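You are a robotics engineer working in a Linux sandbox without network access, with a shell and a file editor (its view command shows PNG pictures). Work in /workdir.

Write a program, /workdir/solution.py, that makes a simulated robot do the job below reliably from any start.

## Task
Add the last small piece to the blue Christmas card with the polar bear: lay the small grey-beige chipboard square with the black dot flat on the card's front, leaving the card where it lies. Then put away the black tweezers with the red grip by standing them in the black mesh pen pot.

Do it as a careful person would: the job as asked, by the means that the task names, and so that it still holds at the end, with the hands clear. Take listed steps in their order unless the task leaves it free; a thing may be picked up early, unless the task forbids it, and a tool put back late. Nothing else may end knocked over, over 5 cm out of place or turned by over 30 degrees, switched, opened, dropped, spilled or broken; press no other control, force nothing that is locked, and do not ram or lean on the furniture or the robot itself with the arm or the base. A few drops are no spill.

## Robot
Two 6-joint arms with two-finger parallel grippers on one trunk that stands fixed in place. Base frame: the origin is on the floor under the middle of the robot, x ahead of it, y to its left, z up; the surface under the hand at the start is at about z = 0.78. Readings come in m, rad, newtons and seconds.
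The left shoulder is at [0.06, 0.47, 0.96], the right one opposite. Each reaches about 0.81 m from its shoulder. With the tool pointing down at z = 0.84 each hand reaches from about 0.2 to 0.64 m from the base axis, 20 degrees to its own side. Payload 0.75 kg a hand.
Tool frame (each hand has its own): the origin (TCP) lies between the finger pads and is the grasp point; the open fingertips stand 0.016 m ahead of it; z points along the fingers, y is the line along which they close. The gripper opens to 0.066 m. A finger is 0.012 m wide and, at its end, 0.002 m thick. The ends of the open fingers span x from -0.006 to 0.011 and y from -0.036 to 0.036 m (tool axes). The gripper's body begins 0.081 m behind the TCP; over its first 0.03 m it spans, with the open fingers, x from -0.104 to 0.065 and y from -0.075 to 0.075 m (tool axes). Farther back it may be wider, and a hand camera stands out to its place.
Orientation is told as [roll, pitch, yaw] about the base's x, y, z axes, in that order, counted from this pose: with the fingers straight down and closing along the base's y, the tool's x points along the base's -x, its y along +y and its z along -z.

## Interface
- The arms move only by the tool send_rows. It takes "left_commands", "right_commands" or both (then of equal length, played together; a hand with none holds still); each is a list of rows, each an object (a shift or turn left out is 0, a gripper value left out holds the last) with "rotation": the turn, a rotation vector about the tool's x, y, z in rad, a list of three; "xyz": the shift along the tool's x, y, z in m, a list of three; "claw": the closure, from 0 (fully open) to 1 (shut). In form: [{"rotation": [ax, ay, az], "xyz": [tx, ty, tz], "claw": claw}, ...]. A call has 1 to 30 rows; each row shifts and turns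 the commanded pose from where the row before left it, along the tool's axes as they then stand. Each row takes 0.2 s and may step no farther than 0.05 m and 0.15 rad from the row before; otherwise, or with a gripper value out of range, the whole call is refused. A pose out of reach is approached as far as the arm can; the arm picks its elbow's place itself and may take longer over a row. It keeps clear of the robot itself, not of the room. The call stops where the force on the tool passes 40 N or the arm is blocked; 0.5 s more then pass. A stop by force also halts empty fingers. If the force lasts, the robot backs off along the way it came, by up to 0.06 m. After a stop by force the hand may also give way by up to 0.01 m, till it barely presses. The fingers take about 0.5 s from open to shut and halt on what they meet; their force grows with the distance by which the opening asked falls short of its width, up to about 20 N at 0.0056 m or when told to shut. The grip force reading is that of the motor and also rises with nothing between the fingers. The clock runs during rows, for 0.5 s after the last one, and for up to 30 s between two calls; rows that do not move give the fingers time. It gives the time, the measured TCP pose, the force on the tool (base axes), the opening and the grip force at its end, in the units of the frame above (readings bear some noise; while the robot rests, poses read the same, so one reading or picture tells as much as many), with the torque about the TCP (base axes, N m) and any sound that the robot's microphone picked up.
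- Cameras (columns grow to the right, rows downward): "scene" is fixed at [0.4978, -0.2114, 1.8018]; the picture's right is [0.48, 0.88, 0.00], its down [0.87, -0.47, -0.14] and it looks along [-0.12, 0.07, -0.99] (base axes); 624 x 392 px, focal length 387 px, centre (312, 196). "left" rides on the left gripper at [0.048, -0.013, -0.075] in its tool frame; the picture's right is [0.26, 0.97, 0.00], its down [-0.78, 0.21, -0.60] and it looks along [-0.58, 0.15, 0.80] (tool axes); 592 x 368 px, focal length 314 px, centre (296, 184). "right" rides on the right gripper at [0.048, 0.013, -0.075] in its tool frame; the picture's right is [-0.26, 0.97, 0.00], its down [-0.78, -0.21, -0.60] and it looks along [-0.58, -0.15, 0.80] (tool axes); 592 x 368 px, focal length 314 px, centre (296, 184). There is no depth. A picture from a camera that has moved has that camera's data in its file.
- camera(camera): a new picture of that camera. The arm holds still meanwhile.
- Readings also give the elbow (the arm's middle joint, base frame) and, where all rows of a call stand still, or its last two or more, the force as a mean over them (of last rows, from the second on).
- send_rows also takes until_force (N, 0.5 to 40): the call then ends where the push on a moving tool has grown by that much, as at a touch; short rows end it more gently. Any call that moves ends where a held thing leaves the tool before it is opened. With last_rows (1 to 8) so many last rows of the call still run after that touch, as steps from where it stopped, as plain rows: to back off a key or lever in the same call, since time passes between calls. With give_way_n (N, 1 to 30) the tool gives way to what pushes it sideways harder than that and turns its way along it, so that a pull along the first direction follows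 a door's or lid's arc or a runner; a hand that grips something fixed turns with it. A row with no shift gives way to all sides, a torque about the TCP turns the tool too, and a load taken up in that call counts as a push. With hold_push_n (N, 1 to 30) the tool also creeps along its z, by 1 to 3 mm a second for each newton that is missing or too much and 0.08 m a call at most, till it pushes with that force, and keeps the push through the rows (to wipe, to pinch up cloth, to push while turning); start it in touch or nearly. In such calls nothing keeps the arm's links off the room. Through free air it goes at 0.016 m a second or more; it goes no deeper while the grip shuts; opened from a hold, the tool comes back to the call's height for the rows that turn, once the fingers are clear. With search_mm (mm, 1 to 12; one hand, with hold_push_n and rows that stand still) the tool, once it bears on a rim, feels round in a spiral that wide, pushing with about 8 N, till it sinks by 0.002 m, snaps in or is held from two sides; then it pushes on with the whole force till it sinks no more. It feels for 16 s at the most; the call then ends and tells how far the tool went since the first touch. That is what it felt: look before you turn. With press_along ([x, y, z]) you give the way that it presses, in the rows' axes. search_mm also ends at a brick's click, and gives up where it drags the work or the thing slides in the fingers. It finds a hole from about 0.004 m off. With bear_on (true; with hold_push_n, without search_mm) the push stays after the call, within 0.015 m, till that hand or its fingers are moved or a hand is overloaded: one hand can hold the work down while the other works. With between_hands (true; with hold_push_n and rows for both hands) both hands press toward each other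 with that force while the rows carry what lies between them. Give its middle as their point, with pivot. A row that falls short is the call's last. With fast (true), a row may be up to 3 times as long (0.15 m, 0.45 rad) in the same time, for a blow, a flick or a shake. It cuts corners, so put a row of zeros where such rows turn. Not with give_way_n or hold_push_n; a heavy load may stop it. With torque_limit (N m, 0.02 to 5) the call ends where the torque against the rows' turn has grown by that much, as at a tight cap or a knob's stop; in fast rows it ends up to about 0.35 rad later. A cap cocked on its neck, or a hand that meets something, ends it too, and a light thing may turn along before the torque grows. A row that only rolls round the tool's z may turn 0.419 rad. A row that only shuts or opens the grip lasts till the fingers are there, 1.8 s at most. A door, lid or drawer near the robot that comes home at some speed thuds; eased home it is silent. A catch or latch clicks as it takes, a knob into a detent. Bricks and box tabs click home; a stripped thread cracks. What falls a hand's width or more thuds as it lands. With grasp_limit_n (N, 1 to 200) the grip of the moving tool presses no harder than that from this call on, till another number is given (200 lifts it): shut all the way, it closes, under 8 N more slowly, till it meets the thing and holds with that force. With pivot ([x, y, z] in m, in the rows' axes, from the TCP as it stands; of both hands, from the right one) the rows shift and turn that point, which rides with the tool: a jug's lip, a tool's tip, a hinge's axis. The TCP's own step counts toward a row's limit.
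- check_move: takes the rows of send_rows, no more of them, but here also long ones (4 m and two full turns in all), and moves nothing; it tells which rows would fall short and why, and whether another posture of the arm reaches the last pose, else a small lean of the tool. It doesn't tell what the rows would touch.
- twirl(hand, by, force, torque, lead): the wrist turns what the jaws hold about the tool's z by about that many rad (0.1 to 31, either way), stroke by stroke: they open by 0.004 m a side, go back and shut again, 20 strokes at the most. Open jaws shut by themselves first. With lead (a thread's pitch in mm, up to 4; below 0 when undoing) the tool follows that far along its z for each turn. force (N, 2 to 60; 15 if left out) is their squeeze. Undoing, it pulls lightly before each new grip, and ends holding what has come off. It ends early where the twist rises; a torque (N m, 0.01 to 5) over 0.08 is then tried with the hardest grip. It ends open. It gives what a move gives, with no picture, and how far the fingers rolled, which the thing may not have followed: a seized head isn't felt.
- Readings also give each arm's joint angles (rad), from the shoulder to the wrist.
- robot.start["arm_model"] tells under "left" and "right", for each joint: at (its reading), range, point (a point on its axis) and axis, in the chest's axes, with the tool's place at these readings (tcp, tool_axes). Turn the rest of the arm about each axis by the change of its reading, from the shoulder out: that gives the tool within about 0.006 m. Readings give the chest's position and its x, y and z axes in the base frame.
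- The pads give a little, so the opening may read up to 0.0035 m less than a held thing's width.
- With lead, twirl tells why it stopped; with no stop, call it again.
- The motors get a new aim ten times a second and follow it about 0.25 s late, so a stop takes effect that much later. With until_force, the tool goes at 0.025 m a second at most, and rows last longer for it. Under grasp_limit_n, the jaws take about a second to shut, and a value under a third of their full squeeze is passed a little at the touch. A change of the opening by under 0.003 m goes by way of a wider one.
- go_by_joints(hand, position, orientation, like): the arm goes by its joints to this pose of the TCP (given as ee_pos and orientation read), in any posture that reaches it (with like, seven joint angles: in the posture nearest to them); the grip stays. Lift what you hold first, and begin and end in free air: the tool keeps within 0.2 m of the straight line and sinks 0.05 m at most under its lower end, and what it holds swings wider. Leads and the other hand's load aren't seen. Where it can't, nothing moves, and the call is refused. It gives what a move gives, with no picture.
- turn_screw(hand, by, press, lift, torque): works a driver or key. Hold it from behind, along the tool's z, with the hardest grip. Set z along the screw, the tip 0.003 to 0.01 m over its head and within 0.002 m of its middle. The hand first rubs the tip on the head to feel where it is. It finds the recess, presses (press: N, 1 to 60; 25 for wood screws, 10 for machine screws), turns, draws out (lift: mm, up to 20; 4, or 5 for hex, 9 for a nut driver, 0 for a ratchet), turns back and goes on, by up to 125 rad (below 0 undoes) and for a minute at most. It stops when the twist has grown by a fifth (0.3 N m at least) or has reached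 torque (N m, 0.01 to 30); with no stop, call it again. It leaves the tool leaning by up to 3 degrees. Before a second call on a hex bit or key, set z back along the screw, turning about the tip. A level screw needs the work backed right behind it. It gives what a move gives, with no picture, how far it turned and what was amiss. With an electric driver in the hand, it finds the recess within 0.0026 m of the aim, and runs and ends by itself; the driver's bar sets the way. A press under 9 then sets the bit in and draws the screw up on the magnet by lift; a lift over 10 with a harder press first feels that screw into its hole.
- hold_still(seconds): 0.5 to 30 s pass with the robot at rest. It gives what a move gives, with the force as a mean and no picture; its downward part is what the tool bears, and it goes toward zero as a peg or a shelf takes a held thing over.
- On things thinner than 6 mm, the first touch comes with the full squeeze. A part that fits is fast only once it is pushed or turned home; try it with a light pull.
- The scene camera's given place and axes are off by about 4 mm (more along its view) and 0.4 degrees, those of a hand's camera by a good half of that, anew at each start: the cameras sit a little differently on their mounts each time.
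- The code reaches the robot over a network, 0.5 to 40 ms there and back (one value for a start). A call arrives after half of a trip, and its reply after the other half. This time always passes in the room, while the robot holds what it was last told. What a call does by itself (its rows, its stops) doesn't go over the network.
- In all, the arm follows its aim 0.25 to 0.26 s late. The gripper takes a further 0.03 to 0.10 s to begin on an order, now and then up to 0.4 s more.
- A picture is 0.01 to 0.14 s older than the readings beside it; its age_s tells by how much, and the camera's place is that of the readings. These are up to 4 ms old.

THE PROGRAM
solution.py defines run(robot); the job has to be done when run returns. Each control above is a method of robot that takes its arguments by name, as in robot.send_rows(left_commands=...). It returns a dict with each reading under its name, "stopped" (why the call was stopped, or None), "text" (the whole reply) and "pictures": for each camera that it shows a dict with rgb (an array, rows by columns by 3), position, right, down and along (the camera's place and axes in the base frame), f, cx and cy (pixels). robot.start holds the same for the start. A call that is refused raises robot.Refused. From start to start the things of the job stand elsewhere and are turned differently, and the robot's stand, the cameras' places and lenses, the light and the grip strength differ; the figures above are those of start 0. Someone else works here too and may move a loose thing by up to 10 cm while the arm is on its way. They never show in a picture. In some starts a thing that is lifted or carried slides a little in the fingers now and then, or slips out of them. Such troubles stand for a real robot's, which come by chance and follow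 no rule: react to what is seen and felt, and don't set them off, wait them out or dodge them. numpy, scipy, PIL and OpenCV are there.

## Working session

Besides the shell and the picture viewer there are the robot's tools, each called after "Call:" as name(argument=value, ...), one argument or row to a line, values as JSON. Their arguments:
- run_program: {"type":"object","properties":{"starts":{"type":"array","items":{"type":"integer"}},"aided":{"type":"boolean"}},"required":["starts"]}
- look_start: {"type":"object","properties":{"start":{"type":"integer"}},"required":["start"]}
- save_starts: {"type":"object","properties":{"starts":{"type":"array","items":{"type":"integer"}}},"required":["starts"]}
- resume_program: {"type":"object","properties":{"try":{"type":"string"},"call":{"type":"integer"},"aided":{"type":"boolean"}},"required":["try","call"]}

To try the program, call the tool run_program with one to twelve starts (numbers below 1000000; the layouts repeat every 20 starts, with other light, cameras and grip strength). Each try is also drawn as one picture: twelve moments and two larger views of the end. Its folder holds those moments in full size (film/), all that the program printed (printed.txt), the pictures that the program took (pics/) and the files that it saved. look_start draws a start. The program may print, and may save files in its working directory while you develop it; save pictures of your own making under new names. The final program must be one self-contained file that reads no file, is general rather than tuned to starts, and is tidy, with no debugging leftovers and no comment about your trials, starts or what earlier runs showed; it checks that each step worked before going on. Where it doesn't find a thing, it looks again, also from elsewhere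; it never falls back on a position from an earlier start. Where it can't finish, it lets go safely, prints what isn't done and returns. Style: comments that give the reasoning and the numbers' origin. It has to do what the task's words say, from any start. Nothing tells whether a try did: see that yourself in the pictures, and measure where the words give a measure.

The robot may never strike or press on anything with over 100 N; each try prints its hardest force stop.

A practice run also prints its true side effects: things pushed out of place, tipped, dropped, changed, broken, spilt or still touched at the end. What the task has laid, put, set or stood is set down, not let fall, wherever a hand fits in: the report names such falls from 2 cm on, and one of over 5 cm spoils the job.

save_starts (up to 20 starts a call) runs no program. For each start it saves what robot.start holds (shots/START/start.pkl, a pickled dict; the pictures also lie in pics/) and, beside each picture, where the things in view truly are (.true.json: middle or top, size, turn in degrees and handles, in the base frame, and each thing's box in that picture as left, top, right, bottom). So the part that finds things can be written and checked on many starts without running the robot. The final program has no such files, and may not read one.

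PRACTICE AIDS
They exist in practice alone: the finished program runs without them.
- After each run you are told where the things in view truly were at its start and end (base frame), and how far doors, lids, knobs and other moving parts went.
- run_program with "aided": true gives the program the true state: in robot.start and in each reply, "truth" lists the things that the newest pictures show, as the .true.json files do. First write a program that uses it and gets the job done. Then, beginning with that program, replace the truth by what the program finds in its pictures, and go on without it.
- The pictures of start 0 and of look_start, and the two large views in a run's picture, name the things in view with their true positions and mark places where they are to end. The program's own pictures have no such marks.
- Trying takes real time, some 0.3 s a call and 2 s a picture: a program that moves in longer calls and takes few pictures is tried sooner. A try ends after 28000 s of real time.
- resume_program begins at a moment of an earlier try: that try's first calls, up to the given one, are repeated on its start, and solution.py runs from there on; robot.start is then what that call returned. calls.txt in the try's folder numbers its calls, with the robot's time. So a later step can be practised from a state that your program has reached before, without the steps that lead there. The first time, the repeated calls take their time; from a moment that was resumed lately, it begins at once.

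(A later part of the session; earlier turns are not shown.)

```bash
cd /workdir; ls; cp -r src src_bak9; wc -l src/*; cat src/a_head.py src/b_see.py
```

```text
build.sh
dev
pics
runs
shots
solution.py
src
src_bak1
src_bak2
src_bak3
src_bak4
src_bak5
src_bak6
src_bak7
src_bak8
start0
  120 src/a_head.py
  398 src/b_see.py
  326 src/c_arm.py
  547 src/d_job.py
   28 src/z_awk.py
   67 src/z_dev.py
   33 src/z_exp.py
   24 src/z_hover.py
   16 src/z_probe.py
    8 src/z_res.py
 1567 total
"""Lay the chipboard square on the Christmas card, then stand the tweezers in the pen pot.

The fixed camera tells roughly where things are. The arm's readings are degrees off, so
before a grasp the hand finds its true tilt and height from two pictures of the table's
texture, and from then on it steers by its own camera. Each thing is looked at again just
before it is touched, and each step is checked and, if need be, done again.

Lengths are in metres and angles in radians, in the base frame unless told otherwise.
"""
import copy
from collections import namedtuple
from contextlib import suppress
from itertools import product

import cv2
import numpy as np
from scipy.ndimage import gaussian_filter, gaussian_filter1d
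from scipy.optimize import least_squares
from scipy.spatial.transform import Rotation

DEG = np.pi / 180
UP = np.array([0.0, 0.0, 1.0])

# The room. The table's height is given; the cutting mat on it is 6 mm thick.
TABLE_Z = 0.780
MAT_Z = 0.786
SAFE_Z = 0.93       # with the TCP this high, the fingers pass 3 cm over the pot, the tallest thing
# Middle and half size of the part of the table that the arms can get to.
WORK_MIDDLE = (0.54, -0.05)
WORK_HALF = (0.32, 0.58)

# The things' shapes, measured in rectified close-up pictures.
SQUARE_HALF = np.array([0.0165, 0.018])
SQUARE_TOP = 0.001
DOT_PLACE = np.array([0.0, 0.0045, 0.0])    # from the square's middle
DOT_RADIUS = 0.009
CARD_HALF = np.array([0.0695, 0.0535])      # the card's x runs from its fold to the greeting
CARD_TOP = 0.005                            # its raised middle panel
STAMP_X = -0.0125                           # the dark blue frame round the bear
STAMP_HALF = np.array([0.0235, 0.0195])
# The ribbon bow reaches to (-3, -9) mm on the card; here the square lies flat beside it.
LAY_PLACE = np.array([-0.014, 0.011, 0.0])
# On the tweezers, with x along them, from the surface under the spot to grip. That spot is
# on the red pad at their middle, where they are too broad to roll over between the fingers.
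PAD = np.array([0.002, 0.0, 0.0125])
PAD_ON_EDGE = np.array([0.002, 0.0055, 0.008])      # after a fall there may be one to either side
PAD_AREA = np.pi * 0.0145 * 0.007
ENDS = np.array([[-0.057, 0.0, 0.005], [0.063, 0.0, 0.005]])
POT_RADIUS = 0.039                          # middle of the rim's wire
POT_HEIGHT = 0.098
POT_FLOOR = 0.003

# The hand, in tool axes, with y counted outward from a finger's inner face: the two corners
# of a fingertip and the edges that run back from them, triangulated with the hand's camera.
TIP_NEAR = np.array([0.0092, 0.0, 0.016])
TIP_FAR = np.array([-0.0012, 0.0, 0.016])
EDGE_NEAR = np.array([0.178, 0.507, -1.0])
EDGE_FAR = np.array([-0.359, 0.098, -1.0])
FULL_OPENING = 0.066

# A thing's middle at the height of the surface that it lies on, its turn about z, and how it lies.
Thing = namedtuple("Thing", "place yaw on_edge", defaults=[False])


class Setback(Exception):
    """A step did not go as it should; the message tells what was seen or felt."""


# ---------------------------------------------------------------- geometry

def rotation(vector):
    return Rotation.from_rotvec(vector).as_matrix()


def rotation_vector(matrix):
    return Rotation.from_matrix(matrix).as_rotvec()


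def heading(angle):
    """Level unit vectors at these angles from the x axis."""
    return np.stack([np.cos(angle), np.sin(angle), np.zeros_like(angle)], -1)


def direction(vector):
    return np.arctan2(vector[1], vector[0])


def circle(count):
    return heading(np.linspace(0, 2 * np.pi, count, endpoint=False))


def wrapped(angle, period=2 * np.pi):
    return (angle + period / 2) % period - period / 2


def level_distance(a, b):
    return np.linalg.norm((np.asarray(a) - b)[..., :2], axis=-1)


def on_thing(thing, points):
    """Points given in a thing's own axes, in the base frame."""
    return thing.place + np.asarray(points) @ rotation(UP * thing.yaw).T


def rectangle(half, count):
    """Points along a rectangle's sides, clear of its corners, and their outward normals."""
    normals = np.repeat(circle(4), count, axis=0)
    along = np.tile(np.linspace(-0.8, 0.8, count), 4)[:, None] * np.cross(UP, normals)
    return (normals + along) * [*half, 0], normals


def hand_axes(yaw, pitch=0.0, roll=0.0):
    """Tool axes with the fingers down, then swung toward yaw by pitch and to its left by roll."""
    return Rotation.from_euler("ZXY", [yaw, roll, -pitch]).as_matrix() @ np.diag([-1.0, 1.0, -1.0])


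def hand_yaw(axes):
    return np.arctan2(-axes[0, 1], axes[1, 1])


# ---------------------------------------------------------------- pictures

LIGHT, RED, YELLOW = range(3)


def tones_of(rgb):
    """Log brightness, red over green and green over blue: light and colour cast only shift them."""
    red, green, blue = np.moveaxis(np.log(np.asarray(rgb, np.float32) + 4), -1, 0)
    return np.dstack([(red + green + blue) / 3, red - green, green - blue])


def sample(image, pixels):
    """The image's values at these (column, row) places; NaN outside it."""
    places = np.clip(pixels, -9, 9999).astype(np.float32).reshape(-1, pixels.shape[-2], 2)
    values = cv2.remap(image, places, None, cv2.INTER_LINEAR, borderValue=(np.nan,) * 3)
    return values.reshape(pixels.shape[:-1] + image.shape[2:])


def capped(values, cap):
    """Evidence from -1 to 1; what is hidden counts neither for nor against."""
    return np.nan_to_num(np.clip(values / cap, -1, 1))


class View:
    """A picture with its camera. Tones are told relative to the table's wood; hidden is NaN.

    On that scale the mat is about (0.1, -0.10, -0.23), the card (0.1, -0.28, -0.23), the red
    pad (-1.0, 0.85, -0.17), and black things are below -0.8 in light.
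    """

    def __init__(self, picture, wood=0.0):
        self.tones = tones_of(picture["rgb"]) - np.float32(wood)
        self.position = np.array(picture["position"], float)
        axes = np.column_stack([picture["right"], picture["down"], picture["along"]])
        self.axes = Rotation.from_matrix(axes).as_matrix()
        self.focal = picture["f"]
        self.centre = np.array([picture["cx"], picture["cy"]]) - 0.5

    def project(self, points):
        local = (points - self.position) @ self.axes
        return self.centre + self.focal * local[..., :2] / np.maximum(local[..., 2:], 1e-4)

    def rays(self, pixels):
        return (pixels - self.centre) / self.focal @ self.axes[:, :2].T + self.axes[:, 2]

    def on_level(self, pixels, z):
        rays = self.rays(pixels)
        return self.position + rays * (z - self.position[2]) / rays[..., 2:]

    def at(self, points):
        return sample(self.tones, self.project(points))

    def plan(self, z, step, middle=WORK_MIDDLE, half=WORK_HALF):
        """A level grid of points and their tones: the picture as if seen from straight above."""
        xs, ys = (m + np.arange(-h, h, step) for m, h in zip(middle, np.broadcast_to(half, 2)))
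        points = np.stack(np.meshgrid(xs, ys, z, indexing="ij"), -1)[:, :, 0]
        return points, self.at(points)

    def hide(self, points):
        """Blank out what lies behind the solid with these corners, with 2 pixels to spare."""
        hull = cv2.convexHull(np.int32(np.round(self.project(points))))
        hidden = cv2.fillConvexPoly(np.zeros(self.tones.shape[:2], np.uint8), hull, 1)
        self.tones[cv2.dilate(hidden, np.ones((5, 5))) > 0] = np.nan

    def moved(self, pivot, turn, shift):
        other = copy.copy(self)
        other.axes = turn @ self.axes
        other.position = pivot + turn @ (self.position - pivot) + shift
        return other


def wood_tone(picture):
    """The table's tone in this camera: the yellower of the bright pixels on the work area."""
    tones = View(picture).plan(TABLE_Z, 0.005)[1].reshape(-1, 3)
    tones = tones[tones[:, LIGHT] > np.nanpercentile(tones[:, LIGHT], 90) - 0.6]
    return np.median(tones[tones[:, YELLOW] > np.percentile(tones[:, YELLOW], 92) - 0.1], axis=0)


def is_wood(tones):
    return (np.abs(tones) < [0.8, 0.1, 0.11]).all(-1)


def is_mat(tones):
    return (np.abs(tones - [0, -0.10, -0.23]) < [0.7, 0.08, 0.1]).all(-1)


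def surface_under(view, place, radius):
    """The height of the table or of the mat, whichever shows more of round this place."""
    tones = view.plan(TABLE_Z, 0.003, place, radius)[1]
    return MAT_Z if is_mat(tones).sum() > 2 * is_wood(tones).sum() else TABLE_Z


def set_on_surface(view, point, top, radius):
    """The foot of a thing whose top, this high above its surface, shows where the point does."""
    z = surface_under(view, point, radius)
    return view.on_level(view.project(point), z + top) - UP * top


def ring_steps(image, inner, outer, count):
    """Round each cell of a plan, by direction: how the value rises from one radius to the other."""
    def shifted(offset):
        matrix = np.float32([[1, 0, -offset[1]], [0, 1, -offset[0]]])
        return cv2.warpAffine(image, matrix, image.shape[::-1], borderValue=np.nan)
    return np.array([shifted(way * outer) - shifted(way * inner) for way in circle(count)])


def peak(score):
    return np.unravel_index(np.argmax(score), score.shape)


def fit_outline(image, outline, guess, spread):
    """Fit outline(parameters) = (pixels, pixels just outside them) to edges where the image rises.

    Gives the parameters and the share of the outline that lies within a pixel of such an edge.
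    """
    found = guess = np.array(guess, float)
    for reach in (8, 4, 3):
        pixels, outside = outline(found)
        normals = (outside - pixels) / np.linalg.norm(outside - pixels, axis=1, keepdims=True)
        steps = np.arange(-reach - 2, reach + 2.05, 0.1)
        profiles = sample(image, pixels[:, None] + normals[:, None] * steps[:, None])
        slopes = gaussian_filter1d(profiles, 8, axis=1, order=1, truncate=2.5)[:, 20:-20]
        slopes = np.nan_to_num(slopes)
        seen = slopes.max(1) > 0
        edges = pixels + normals * steps[20 + slopes.argmax(1), None]

        def misses(parameters):
            return ((outline(parameters)[0] - edges) * normals).sum(1)[seen]

        found = least_squares(lambda x: np.r_[misses(x), 0.5 * (x - guess) / spread], found,
                              loss="soft_l1", f_scale=0.5, x_scale=spread).x
    return found, np.sum(np.abs(misses(found)) < 1) / len(pixels)


# ---------------------------------------------------------------- finding the things

def find_square(view, before=None):
    """A black disc with light all round it, on a board that differs in hue from what it lies on.

    Far things seen at a slant can look like that, so a hand looks only near where it was before.
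    """
    step = 0.0015
    middle, half = (before.place, 0.1) if before else (WORK_MIDDLE, WORK_HALF)
    points, tones = view.plan(TABLE_Z + SQUARE_TOP, step, middle, half)
    # The dot is glossy: under a highlight it is hardly darker than the board, but still bluer.
    inner, outer = DOT_RADIUS - 0.0035, DOT_RADIUS + 0.0035
    rises = ring_steps(tones @ np.float32([1, 2, 2]), inner / step, outer / step, 12)
    score = np.sort(np.nan_to_num(rises), axis=0)[2]
    for _ in range(6):
        if score.max() < 0.5:
            break
        near = level_distance(points, points[peak(score)]) < 0.02
        dot = points[near & (score > 0.6 * score.max())].mean(0)
        score[near] = 0
        square = board_round(view, set_on_surface(view, dot, SQUARE_TOP, 0.05))
        if square:
            return square
    return None


def board_round(view, dot):
    """The square whose dot is here, or None if no such board shows round it."""
    top = UP * SQUARE_TOP
    ring = view.at(dot + top + circle(24) * (DOT_RADIUS + 0.003))
    if np.isnan(ring).mean() > 0.5:
        return None
    board = np.nanmedian(ring, axis=0)
    if not (abs(board[RED] + 0.02) < 0.1 and -0.25 < board[YELLOW] < -0.04):
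        return None
    hues = cv2.GaussianBlur(view.tones - board, (3, 3), 0)[..., [RED, YELLOW]]
    unlike = np.minimum(np.linalg.norm(hues, axis=-1), 0.15)
    sides, normals = rectangle(SQUARE_HALF, 10)

    def outline(x, margin=0.0):
        thing = Thing(dot + top + [x[0], x[1], 0], x[2])
        return [view.project(on_thing(thing, (sides - DOT_PLACE) * x[3] + normals * out))
                for out in (-margin, 0.002)]

    def contrast(yaw):
        inside, outside = outline([0, 0, yaw, 1], 0.002)
        return capped(sample(unlike, outside) - sample(unlike, inside), 0.1).mean()

    yaw = max(np.arange(0, 360, 4) * DEG, key=contrast)
    # The board's edges reach 0.34 or more, those round other black spots up to 0.25.
    if contrast(yaw) < 0.28:
        return None
    x, _ = fit_outline(unlike, outline, [0, 0, yaw, 1], np.array([0.001, 0.001, 0.05, 0.03]))
    return Thing(on_thing(Thing(dot + [x[0], x[1], 0], x[2]), -DOT_PLACE * x[3]), x[2])


def find_card(view, before=None):
    """A blue rectangle of the card's size; the frame round the bear tells its top from its foot.

    A quarter of it has to show, which rules out the other blue things on the table. Near where
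    it was seen before, and turned much as it was, less will do. Such a view may hide whole sides,
    so the card stays where it was unless 2 cm of an edge speak for a shift (of up to 3 cm).
    """
    step = 0.002
    middle, half, yaws, least = WORK_MIDDLE, WORK_HALF, np.arange(0, 360, 4) * DEG, 0.25
    if before:
        middle, half, yaws, least = before.place, 0.2, before.yaw + np.arange(-21, 22, 3) * DEG, 0.08
    points, tones = view.plan(TABLE_Z + CARD_TOP, step, middle, half)
    # Where the camera's red is overexposed, the mat looks as blue as the card, but plain.
    patterned = cv2.morphologyEx(np.nan_to_num(tones[..., RED]), cv2.MORPH_GRADIENT, np.ones((9, 9))) > 0.1
    blue = patterned & (tones[..., LIGHT] > -0.7) & (tones[..., RED] < -0.18)
    evidence = np.float32(blue - 1.0 * is_wood(tones) - 0.2 * is_mat(tones))
    deep = np.float32(capped(np.minimum(tones[..., RED] + 0.3, 0), -0.4) * blue)
    cells = np.mgrid[-45:46, -45:46].transpose(1, 2, 0) * step
    doubt = 0.02 * np.minimum(level_distance(points, before.place), 0.03) / step ** 2 if before else 0
    best, card = -np.inf, None
    for yaw in yaws:
        local = cells @ rotation(UP * yaw)[:2, :2]
        edge = (np.abs(local) - CARD_HALF).max(-1)
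        frame = np.abs((np.abs(local - [STAMP_X, 0]) - STAMP_HALF).max(-1))
        score = cv2.filter2D(evidence, -1, np.float32(edge < 0), borderType=cv2.BORDER_CONSTANT)
        score += cv2.filter2D(deep, -1, np.float32(3 * (frame < 0.003) - (frame < 0.009))) - doubt
        if score.max() > best:
            best, card = score.max(), Thing(points[peak(score)], yaw)
    if best * step ** 2 < least * 4 * CARD_HALF.prod():
        return None
    return Thing(set_on_surface(view, card.place, CARD_TOP, 0.1), card.yaw)


def find_pot(view):
    """A thin dark ring at the rim's height straight above a dark disc on the table."""
    step = 0.002
    points, low = view.plan(TABLE_Z + POT_FLOOR, step)
    high = view.plan(TABLE_Z + POT_HEIGHT - 0.001, step)[1]
    rim = ring_steps(high[..., LIGHT], POT_RADIUS / step, POT_RADIUS / step + 3, 36)
    foot = ring_steps(low[..., LIGHT], POT_RADIUS / step - 4, POT_RADIUS / step + 3, 36)
    score = (2 * capped(rim, 0.9).mean(0) + capped(foot, 0.4).mean(0)) / 3
    if score.max() < 0.45:
        return None
    return Thing(points[peak(score)] - UP * POT_FLOOR, 0.0)


def find_rim(view, pot, reach):
    """The pot within this reach of where it was, by its rim alone, which is near the hand's camera.

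    That makes the hand's tilt matter little, and the rim's size in the picture tells its height.
    The fingers and the tweezers hide up to two thirds of it. Other dark edges can pass for a
    quarter of a rim, so it takes more than that to believe that the pot has been moved.
    """
    step = 0.001
    best, found = 0.23, None
    for rise in np.arange(-0.014, 0.015, 0.002):
        points, tones = view.plan(TABLE_Z + POT_HEIGHT + rise, step, pot.place, POT_RADIUS + reach)
        rim = ring_steps(tones[..., LIGHT], POT_RADIUS / step, POT_RADIUS / step + 2.5, 48)
        score = capped(rim, 0.9).mean(0) - 0.08 * (level_distance(points, pot.place) > 0.025)
        if score.max() > best:
            best, found = score.max(), Thing(points[peak(score)] - UP * POT_HEIGHT, 0.0)
    return found


def is_pad(tones):
    return (tones[..., RED] > 0.3) & (tones[..., YELLOW] < 0.02) & (tones[..., LIGHT] > -2.0)


def find_tweezers(view, before=None):
    """Lying tweezers: a red patch in the middle of a thin dark line.

    The place is that of the spot to grip. The yaw is toward the points, or the same way as before.
    """
    step = 0.001
    points, tones = view.plan(MAT_Z + PAD[2], step)
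    red = is_pad(tones)
    # Lying on edge they show just a sliver of the pad on either side; these count as one patch.
    count, labels = cv2.connectedComponents(cv2.dilate(np.uint8(red), np.ones((11, 11))))
    yaws, offsets = np.arange(0, 360, 2) * DEG, np.arange(-16, 17) * step
    grid = (heading(yaws)[:, None, None] * np.linspace(0.02, 0.05, 11)[:, None, None]
            + heading(yaws + np.pi / 2)[:, None, None] * offsets[:, None])
    best, found = 0.35, None
    for label in range(1, count):
        patch = points[red & (labels == label)]
        size = len(patch) * step ** 2 / PAD_AREA
        if not 0.05 < size < 2.5:
            continue
        # From above, a third of a pad shows at most when they lie on edge.
        on_edge = before.on_edge if before else size < 0.6
        ahead, aside, top = PAD_ON_EDGE if on_edge else PAD
        pad = set_on_surface(view, patch.mean(0), top, 0.04)
        unmoved = before and level_distance(pad, before.place) < 0.02
        # By direction from the pad and offset to the side: is it darker there than 10 mm either way?
        light = np.exp(view.at(pad + UP * PAD[2] / 2 + grid)[..., LIGHT])
        ridge = np.fmin(light[..., :-20], light[..., 20:]) - light[..., 10:-10]
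        dark, seen = capped(ridge, 0.35).sum(1), np.isfinite(ridge).sum(1)
        dark, seen = (half + np.roll(half, len(yaws) // 2, axis=0)[:, ::-1] for half in (dark, seen))
        score = gaussian_filter(dark / np.maximum(seen, 10), 1.5, mode=["wrap", "nearest"])
        if unmoved:
            score += 0.25   # the fingers, as dark as the tweezers, may be right beside them by now
        if score.max() > best:
            best, turn = score.max(), peak(score)[0]
            ways = [turn, turn - len(yaws) // 2]
            # Less black shows toward the points than toward the handle.
            way = min(ways, key=lambda i: abs(wrapped(yaws[i] - before.yaw)) if before
                      else np.sum(light[i, :, 8:-8] < 0.4))
            # On edge their curved ends stand up, which a low camera takes for a turn.
            yaw = before.yaw if on_edge and unmoved else yaws[way]
            # And from 3 degrees to one side, only the pad on that side shows.
            side = np.clip(np.sin(direction(view.position - pad) - yaw) / (3 * DEG), -1, 1)
            found = Thing(on_thing(Thing(pad, yaw), [-ahead, -side * aside, 0]), yaw, on_edge)
    return found


def shows_in_pot(view, pot):
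    """Whether the tweezers' pad shows halfway down inside the pot: 10 square mm of it at least."""
    points, tones = view.plan(pot.place[2] + POT_HEIGHT / 2, 0.001, pot.place, POT_RADIUS)
    return is_pad(tones)[level_distance(points, pot.place) < 0.03].sum() >= 10


# ---------------------------------------------------------------- the hand's true pose

def texture(view, place, step):
    """A plan of the fine grain of the surface round this place, and where it is bare."""
    points, tones = view.plan(place[2], step, place, 0.13)
    smooth = cv2.GaussianBlur(tones, (7, 7), 0)
    on_mat = place[2] > (TABLE_Z + MAT_Z) / 2
    bare = is_mat(smooth) if on_mat else is_wood(smooth)
    if on_mat and bare.any():
        # White things on the mat are yellower than it by 0.06 or more.
        bare &= smooth[..., YELLOW] < np.percentile(smooth[bare, YELLOW], 15) + 0.05
    bare = cv2.erode(np.float32(bare), np.ones((7, 7)))
    light = np.nan_to_num(tones[..., LIGHT])
    shade = cv2.GaussianBlur(light * bare, (0, 0), 3) / (cv2.GaussianBlur(bare, (0, 0), 3) + 1e-6)
    return points, (cv2.GaussianBlur(light, (0, 0), 0.8) - shade) * bare, bare


def match_texture(first, second, place, reach):
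    """Pixels in two views that show the same patch, each pair with a weight by direction.

    Wood grain fixes a patch across the grain far better than along it, hence the weights.
    """
    step, half = 0.0005, 16
    points, grain_a, bare_a = texture(first, place, step)
    _, grain_b, bare_b = texture(second, place, step)
    usable = cv2.blur(bare_a * bare_b, (2 * half + 1,) * 2) > 0.7
    wide = half + reach
    pairs = []
    for i in range(wide, len(points) - wide, 12):
        for j in range(wide, len(points) - wide, 12):
            if not usable[i, j]:
                continue
            score = cv2.matchTemplate(grain_b[i - wide:i + wide + 1, j - wide:j + wide + 1],
                                      grain_a[i - half:i + half + 1, j - half:j + half + 1],
                                      cv2.TM_CCOEFF_NORMED)
            u, v = peak(score)
            if score[u, v] < 0.5 or min(u, v) == 0 or max(u, v) == 2 * reach:
                continue
            # A paraboloid through the peak and its neighbours gives the fraction of a cell.
            s = score[u - 1:u + 2, v - 1:v + 2].astype(float)
            mixed = (s[0, 2] + s[2, 0] - s[0, 0] - s[2, 2]) / 4
            bend = [[2 * s[1, 1] - s[0, 1] - s[2, 1], mixed], [mixed, 2 * s[1, 1] - s[1, 0] - s[1, 2]]]
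            sharpness, ways = np.linalg.eigh(bend)
            if sharpness[0] < 1e-4:
                continue
            fraction = np.linalg.solve(bend, [s[2, 1] - s[0, 1], s[1, 2] - s[1, 0]]) / 2
            if np.abs(fraction).max() < 1.5:
                shift = np.r_[(fraction + [u, v] - reach) * step, 0]
                pairs.append((first.project(points[i, j]), second.project(points[i, j] + shift),
                              (ways * np.sqrt(sharpness / sharpness[1])).T))
    if len(pairs) < 25:
        raise Setback("too little of the table's texture shows to level the hand")
    return map(np.array, zip(*pairs))


def level_error(views, pivots, places):
    """The turn and rise of the hand that make two views agree, which show one thing at these places."""
    # Unknowns and their likely sizes: the turn (the 2 to 6 degrees given), the rise, and the
    # far smaller turn and shift by which the error changes from one view to the other.
    spread = np.r_[[4 * DEG] * 3, 0.005, [0.25 * DEG] * 3, [0.0006] * 3]

    def corrected(x):
        return (views[0].moved(pivots[0], rotation(x[:3] + x[4:7]), UP * x[3] + x[7:]),
                views[1].moved(pivots[1], rotation(x[:3]), UP * x[3]))

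    def misses(x, z, pixels_a, pixels_b, weights):
        a, b = corrected(x)
        return np.einsum("nij,nj->ni", weights, (a.on_level(pixels_a, z) - b.on_level(pixels_b, z))[:, :2])

    def fitted(x, matches, trust):
        return least_squares(lambda x: np.r_[(misses(x, *matches) * trust).ravel(), x / spread], x,
                             x_scale=spread).x

    # The thing gives a first fit, close enough not to mistake a line of the mat's grid for the next.
    pixels = [view.project(place[None]) for view, place in zip(views, places)]
    x = fitted(np.zeros(10), (places[1][2], *pixels, np.eye(2)[None]), 1 / 0.0007)
    place = np.r_[places[1][:2], surface_under(views[0], places[0], 0.12)]
    for reach, tolerances in ((7, (2e-3, 1e-3, 4e-4)), (5, (4e-4, 2e-4)), (4, (2e-4, 1e-4))):
        matches = place[2], *match_texture(*corrected(x), place, reach)
        # Narrowing the tolerance sheds false matches and things that stand above the surface.
        for tolerance in tolerances:
            squares = (misses(x, *matches) ** 2).sum(1, keepdims=True)
            x = fitted(x, matches, tolerance / (tolerance ** 2 + squares))
    # By chance, at most one match in seven would come within 0.3 mm in a search of 2 mm.
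    if np.mean(squares < 0.0003 ** 2) < 0.25:
        raise Setback("two pictures of the table do not agree")
    return rotation(x[:3]), x[3]
```

```bash
cd /workdir; cat src/c_arm.py
```

```text
# ---------------------------------------------------------------- the arm

JOINTS = [0, 1, 3, 4, 5, 6]     # the readings have a seventh entry that does not move
SHOULDER, ELBOW, WRIST = 1, 2, 4
STRETCHED = 0.95                # the elbow's angle under which friction can stop a move, see in_turns


class Kinematics:
    """One arm: a waist, a shoulder and an elbow, then a wrist whose three axes meet in a point."""

    def __init__(self, start, side):
        model = start["arm_model"][side]
        chest, chest_axes = np.array(start["chest position"]), np.array(start["chest axes"])
        self.points = np.array(model["point"])[JOINTS] @ chest_axes + chest
        self.axes = np.array(model["axis"])[JOINTS] @ chest_axes
        self.tcp = model["tcp"] @ chest_axes + chest
        self.tool = Rotation.from_matrix((model["tool_axes"] @ chest_axes).T).as_matrix()
        # From here on the model is told for all joints at zero.
        self.tcp, self.tool, self.points, self.axes = self.chain(-np.array(model["at"])[JOINTS])
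        self.limits = np.array(model["range"])[JOINTS] + [0.03, -0.03]
        # A nearly straight elbow makes friction read as a large force, a nearly straight wrist
        # spins its two rolls, and a fully bent one brings the gripper up to the forearm.
        self.limits[ELBOW, 0] = 0.52
        self.limits[WRIST] = 0.25, 2.03

    def chain(self, joints):
        """The TCP, the tool's axes, and a point on each joint's axis with that axis."""
        turn, shift, points, axes = np.eye(3), np.zeros(3), [], []
        for point, axis, step in zip(self.points, self.axes, rotation(self.axes * joints[:, None])):
            points.append(turn @ point + shift)
            axes.append(turn @ axis)
            turn, shift = turn @ step, shift + turn @ (point - step @ point)
        return turn @ self.tcp + shift, turn @ self.tool, np.array(points), np.array(axes)

    def forward(self, joints):
        return self.chain(joints)[:2]

    def inverse(self, position, axes):
        """The joints for a pose, elbow up and wrist bent down; stretched if it is too far."""
        shoulder, elbow, wrist = self.points[[1, 2, 4]]
        aim = position + axes @ self.tool.T @ (wrist - self.tcp) - shoulder
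        upper, fore = (complex(link[0], link[2]) for link in (elbow - shoulder, wrist - elbow))
        span = complex(np.hypot(*aim[:2]), aim[2])
        cosine = (abs(span) ** 2 - abs(upper) ** 2 - abs(fore) ** 2) / (2 * abs(upper * fore))
        bend = np.angle(fore / upper) + np.arccos(np.clip(cosine, -1, 1))
        dip = np.angle((upper + fore * np.exp(-1j * bend)) / span)
        return self.with_wrist([np.arctan2(aim[1], aim[0]) * np.sign(self.axes[0, 2]), dip, bend], axes)

    def with_wrist(self, joints, axes):
        """The first three of these joints, and the wrist's three that give the tool these axes."""
        joints = np.r_[joints[:3], 0, 0, 0]
        basis = np.column_stack([self.axes[3], self.axes[4], np.cross(self.axes[3], self.axes[4])])
        rest = self.tool @ self.forward(joints)[1].T @ axes @ self.tool.T
        joints[3:] = Rotation.from_matrix(basis.T @ rest @ basis).as_euler("XYX")
        joints[5] *= np.sign(self.axes[3] @ self.axes[5])
        return joints

    def allows(self, joints):
        return bool(np.all((joints > self.limits[:, 0]) & (joints < self.limits[:, 1])))

    def in_turns(self, path):
        """The path, with shoulder and elbow taking turns where the arm is stretched.

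        When they turn against each other their friction reads as up to 24 N over the sine of the
        arm's bend, which nears the 40 N of a force stop from an elbow angle of 0.95 down. The joint
        that raises the hand goes first. A repeated row is a pause that lets the two slacken.
        """
        stretched = np.flatnonzero(path[:, ELBOW] < STRETCHED)
        if len(stretched) == 0:
            return path
        first, last = max(stretched[0] - 1, 0), stretched[-1] + 1
        part = path[first:last + 1]
        done = np.r_[0, np.cumsum(np.linalg.norm(np.diff(part, axis=0), axis=1) + 1e-9)]
        change = part[-1] - part[0]
        legs = part[0] + change * done[:, None] / done[-1]
        axes = [self.forward(joints)[1] for joints in part]
        if change[SHOULDER] * change[ELBOW] < 0:
            lowering = np.arange(6) == (SHOULDER if change[SHOULDER] > 0 else ELBOW)
            legs = np.vstack([np.where(lowering, part[0], legs), np.where(lowering, legs, legs[-1])])
            axes += axes[-1:] * len(part)
        legs = np.array(list(map(self.with_wrist, legs, axes)))
        legs[:, WRIST] = np.clip(legs[:, WRIST], *self.limits[WRIST])
        return np.vstack([path[:first + 1], legs, path[last + 1:]])

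    def lag(self, joints):
        """How far each joint's command is from the joint: by sag, and either way by friction.

        The figures are fitted to the readings; both grow with the lever that the weight has.
        """
        tcp, _, points, axes = self.chain(joints)
        outward = np.cross(axes[1], UP)
        arm, forearm = (points[4] - points[1]) @ outward - 0.45, (tcp - points[2]) @ outward - 0.3
        sag = [0, -0.017 - 0.05 * arm, -0.006 - 0.056 * forearm, -0.001, -0.001, 0]
        friction = [0.0026, 0.02 + 0.03 * arm, 0.008, 0.0036, 0.005, 0.0033]
        return np.array(sag), np.array(friction)


def on_finger(points, side, opening):
    """Points of a finger in tool axes; side is the sign of that finger's y."""
    return (np.asarray(points) + [0, opening / 2, 0]) * [1, side, 1]


def camera_mount(view, opening):
    """Where the hand's camera truly sits, from the fingertips' outline in a view in tool axes."""
    corners = np.array([TIP_NEAR + 0.018 * EDGE_NEAR, TIP_NEAR, TIP_FAR, TIP_FAR + 0.015 * EDGE_FAR])
    shares = np.linspace(0.15, 0.85, 10)[:, None]
    edge = np.vstack([a + (b - a) * shares for a, b in zip(corners, corners[1:])])
    points = np.vstack([on_finger(edge, side, opening) for side in (-1, 1)])
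    along = np.gradient(view.project(points).reshape(2, 3, -1, 2), axis=2)
    normals = (along[..., ::-1] * [1, -1] * np.reshape([1, -1], (2, 1, 1, 1))).reshape(-1, 2)
    normals /= np.linalg.norm(normals, axis=1, keepdims=True)

    def outline(shift):
        pixels = view.project(points - shift)
        return pixels, pixels + normals

    light = np.exp(view.tones[..., LIGHT])
    shifts = np.mgrid[-8:9, -8:9, -8:9].reshape(3, -1).T * 0.001
    pixels = outline(shifts[:, None])[0]
    score = capped(np.log(sample(light, pixels + 3 * normals) / sample(light, pixels - 3 * normals)), 0.7)
    shift, share = fit_outline(light, outline, shifts[score.sum(1).argmax()], np.full(3, 0.003))
    return view.position + shift, share


class Arm:
    """One arm with its camera. Poses in and out are true ones, as far as they are known."""

    def __init__(self, robot, side):
        self.robot, self.side, self.reply = robot, side, robot.start
        self.model = Kinematics(robot.start, side)
        self.shoulder = self.model.points[1]
        self.twist, self.rise = np.eye(3), 0.0      # from the read pose to the true one
        # At rest the shoulder and the elbow hang this much under their command.
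        self.command = self.joints + [0, -0.009, -0.006, 0, 0, 0]
        self.adrift = False                         # whether a stop has left the command unknown
        self.learnt_lag = np.zeros((2, 6))          # beyond the model's, turning back and forth
        picture = robot.start["pictures"][side]
        self.wood = wood_tone(picture)
        position, axes = self.read_pose
        self.given_mount = View(picture, self.wood).moved(position, axes.T, -position)
        self.mount, self.mount_quality = camera_mount(self.given_mount, self.opening)

    @property
    def read_pose(self):
        turn = Rotation.from_euler("xyz", self.reply[self.side + "_orientation"]).as_matrix()
        return np.array(self.reply[self.side + "_ee_pos"]), turn @ hand_axes(0.0)

    @property
    def pose(self):
        position, axes = self.read_pose
        return position + UP * self.rise, self.twist @ axes

    @property
    def joints(self):
        return self.model.inverse(*self.read_pose)

    @property
    def wrist(self):
        return self.model.chain(self.joints)[2][WRIST] + UP * self.rise

    @property
    def opening(self):
        return self.reply[self.side + "_width"]

    def joints_for(self, position, axes):
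        return self.model.inverse(position - UP * self.rise, self.twist.T @ axes)

    def reaches(self, position, axes):
        return self.model.allows(self.joints_for(position, axes))

    def bearing(self, place):
        return direction(place - self.shoulder)

    # ---- moving

    def send(self, commands, claw=None, **options):
        """Play joint commands as rows, one each."""
        for first in range(0, len(commands), 30):
            rows = []
            for command in commands[first:first + 30]:
                (p0, r0), (p1, r1) = self.model.forward(self.command), self.model.forward(command)
                rows.append({"xyz": (r0.T @ (p1 - p0)).tolist(),
                             "rotation": rotation_vector(r0.T @ r1).tolist(),
                             **({} if claw is None else {"claw": claw})})
                self.command = command
            self.reply = self.robot.send_rows(**{self.side + "_commands": rows}, **options)
            if self.reply["stopped"] or (claw is None and "out of reach" in self.reply["text"]):
                self.command, self.adrift = self.joints, True
                raise Setback(self.reply["stopped"] or f"the {self.side} arm fell short")

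    def path(self, position, axes, speed, via=None, eased=True):
        """Joints along the straight line to a pose, one set a row; an arc if that is out of reach.

        With via, the hand first takes on its new axes on the way to that point.
        """
        lead = [self.joints] if via is None else self.path(via, axes, speed, eased=False)
        start, goal = lead[-1], self.joints_for(position, axes)
        if not self.model.allows(goal):
            raise Setback(f"the {self.side} hand cannot reach {np.round(position, 3)}")
        begin, end = self.model.forward(start)[0], self.model.forward(goal)[0]
        # A row takes 0.2 s; the joints may turn 3 rad for each metre of that speed.
        length = max(np.linalg.norm(end - begin), np.linalg.norm(goal - start) / 3)
        count = int(length / (0.2 * speed)) + 1
        # The last row's way is spread over three, so that the arm does not swing on.
        shares = (np.r_[1:count, [count - 0.45, count - 0.15] * eased, count] / count)[:, None]
        arc = start + (goal - start) * shares
        line = np.array([self.model.inverse(point, self.model.forward(joints)[1])
                         for point, joints in zip(begin + (end - begin) * shares, arc)])
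        path = np.vstack([start, line if self.model.allows(line) else arc])
        return np.vstack([lead, self.model.in_turns(path)[1:]])

    def follow(self, path):
        """Lead each joint by its lag, the way that it turns. Gives the ways that they last turned."""
        ways, last_ways, commands = np.zeros(6), np.zeros(6), [self.command]
        anchor = path[0]
        for before, joints in zip(path, path[1:]):
            if not (joints - before)[[SHOULDER, ELBOW]].any():
                ways[[SHOULDER, ELBOW]] = 0
            # Less than a step of the encoders (1.5 mrad) is not worth crossing the friction for.
            turning = np.abs(joints - anchor) > 0.001
            ways = np.where(turning, np.sign(joints - anchor), ways)
            anchor, last_ways = np.where(turning, joints, anchor), np.where(turning, ways, last_ways)
            sag, friction = self.model.lag(joints)
            learnt = self.learnt_lag.mean(0) + ways * np.diff(self.learnt_lag, axis=0)[0] / 2
            command = joints + sag + ways * friction + learnt
            (p0, r0), (p1, r1) = self.model.forward(commands[-1]), self.model.forward(command)
            size = max(np.linalg.norm(p1 - p0) / 0.047, np.linalg.norm(rotation_vector(r0.T @ r1)) / 0.14)
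            commands += list(np.linspace(commands[-1], command, int(size) + 2)[1:])
        self.send(commands[1:])
        return last_ways

    def move(self, position, axes, speed=0.18, within=0.004, via=None):
        """Go through free air to a pose, and correct until the readings are this close to it."""
        for _ in range(4):
            path, via = self.path(position, axes, speed, via), None
            ways = self.follow(path)
            short = path[-1] - self.joints
            if self.adrift:
                # The arm sags after a stop; where the next move ends tells what the command is.
                self.command, self.adrift = self.command - short, False
            else:
                self.learnt_lag += 0.6 * np.clip(short, -0.008, 0.008) * [ways < 0, ways > 0]
                self.learnt_lag = np.clip(self.learnt_lag, -0.025, 0.025)
            if np.linalg.norm(self.pose[0] - position) < within:
                return
        if np.linalg.norm(self.pose[0] - position) > within + 0.006:
            raise Setback(f"the {self.side} hand is held up on its way")

    def shift(self, offset, **options):
        position, axes = self.pose
        self.move(position + offset, axes, **options)

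    def touch_down(self, position, axes, press):
        """Lower onto a surface expected at this pose, until the hand stays `press` above its aim.

        The force readings are mostly friction, but the soft arm is a spring of under 1 N a mm.
        Gives how far above the expected height the hand has stopped.
        """
        for depth in np.arange(press + 0.001, press + 0.012, 0.002):
            self.follow(self.path(position - UP * depth, axes, 0.02))
            above = self.pose[0][2] - position[2]
            if above + depth > press:
                # Left like this, the joints would creep on and pin the fingers to the table.
                neutral = self.joints + self.model.lag(self.joints)[0] + self.learnt_lag.mean(0)
                self.send(np.linspace(self.command, neutral, 4)[1:3])
                return self.pose[0][2] - position[2]
        raise Setback("no surface was felt where it was seen")

    def lift_off(self, height):
        """Raise the fingertips by a millimetre or so. Only the wrist moves that finely."""
        goal = self.pose[0][2] + height
        tcp, _, points, axes = self.model.chain(self.joints)
        levers = np.cross(axes, tcp - points)[:, 2] * (np.arange(6) > ELBOW)
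        for _ in range(8):
            if self.pose[0][2] >= goal:
                break
            self.send([self.command + 0.0007 * levers / (levers @ levers)])

    def set_opening(self, opening, **options):
        self.send([self.command] * 2, float(np.clip(1 - opening / FULL_OPENING, 0, 1)), **options)

    def grip(self, force):
        """Shut the fingers with this force, wait until they stand, and give their opening."""
        for _ in range(5):
            before = self.opening
            self.set_opening(0.0, grasp_limit_n=force)
            if abs(before - self.opening) < 0.0004:
                break
        return self.opening

    # ---- looking

    def look(self):
        """A view from the hand with the fingers blanked out; view.hand is the hand's pose then."""
        view = View(self.robot.camera(camera=self.side)["pictures"][self.side], self.wood)
        axes = view.axes @ self.given_mount.axes.T
        position = view.position - axes @ self.given_mount.position
        if self.mount_quality < 0.95 and self.opening > 0.06:
            again = camera_mount(view.moved(position, axes.T, -position), self.opening)
            if again[1] > self.mount_quality:
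                self.mount, self.mount_quality = again
        view.position = position + axes @ self.mount
        blade = [TIP_NEAR, TIP_FAR, TIP_NEAR + 0.065 * EDGE_NEAR, TIP_FAR + 0.085 * EDGE_FAR,
                 [-0.02, 0.07, -0.05]]
        root = [[0.016, 0.024, -0.029], [0.016, 0.09, -0.029], [-0.02, 0.07, -0.05]]
        for part, side in product((blade, root), (-1, 1)):
            view.hide(position + on_finger(part, side, self.opening) @ axes.T)
        view = view.moved(position, self.twist, UP * self.rise)
        view.hand = position + UP * self.rise, self.twist @ axes
        return view

    def level(self, first, second, places):
        """Correct the hand's pose from two views and a thing's place in each; gives the second anew."""
        position, axes = second.hand
        turn, rise = level_error((first, second), (first.hand[0], position), places)
        if np.linalg.norm(rotation_vector(turn @ self.twist)) > 12 * DEG or abs(self.rise + rise) > 0.02:
            raise Setback("the pictures give no likely tilt and height of the hand")
        self.twist, self.rise = turn @ self.twist, self.rise + rise
        view = second.moved(position, turn, UP * rise)
        view.hand = position + UP * rise, turn @ axes
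        return view

    def forget_level(self):
        """The correction holds only near the posture in which it was found."""
        self.twist, self.rise = np.eye(3), 0.0
```

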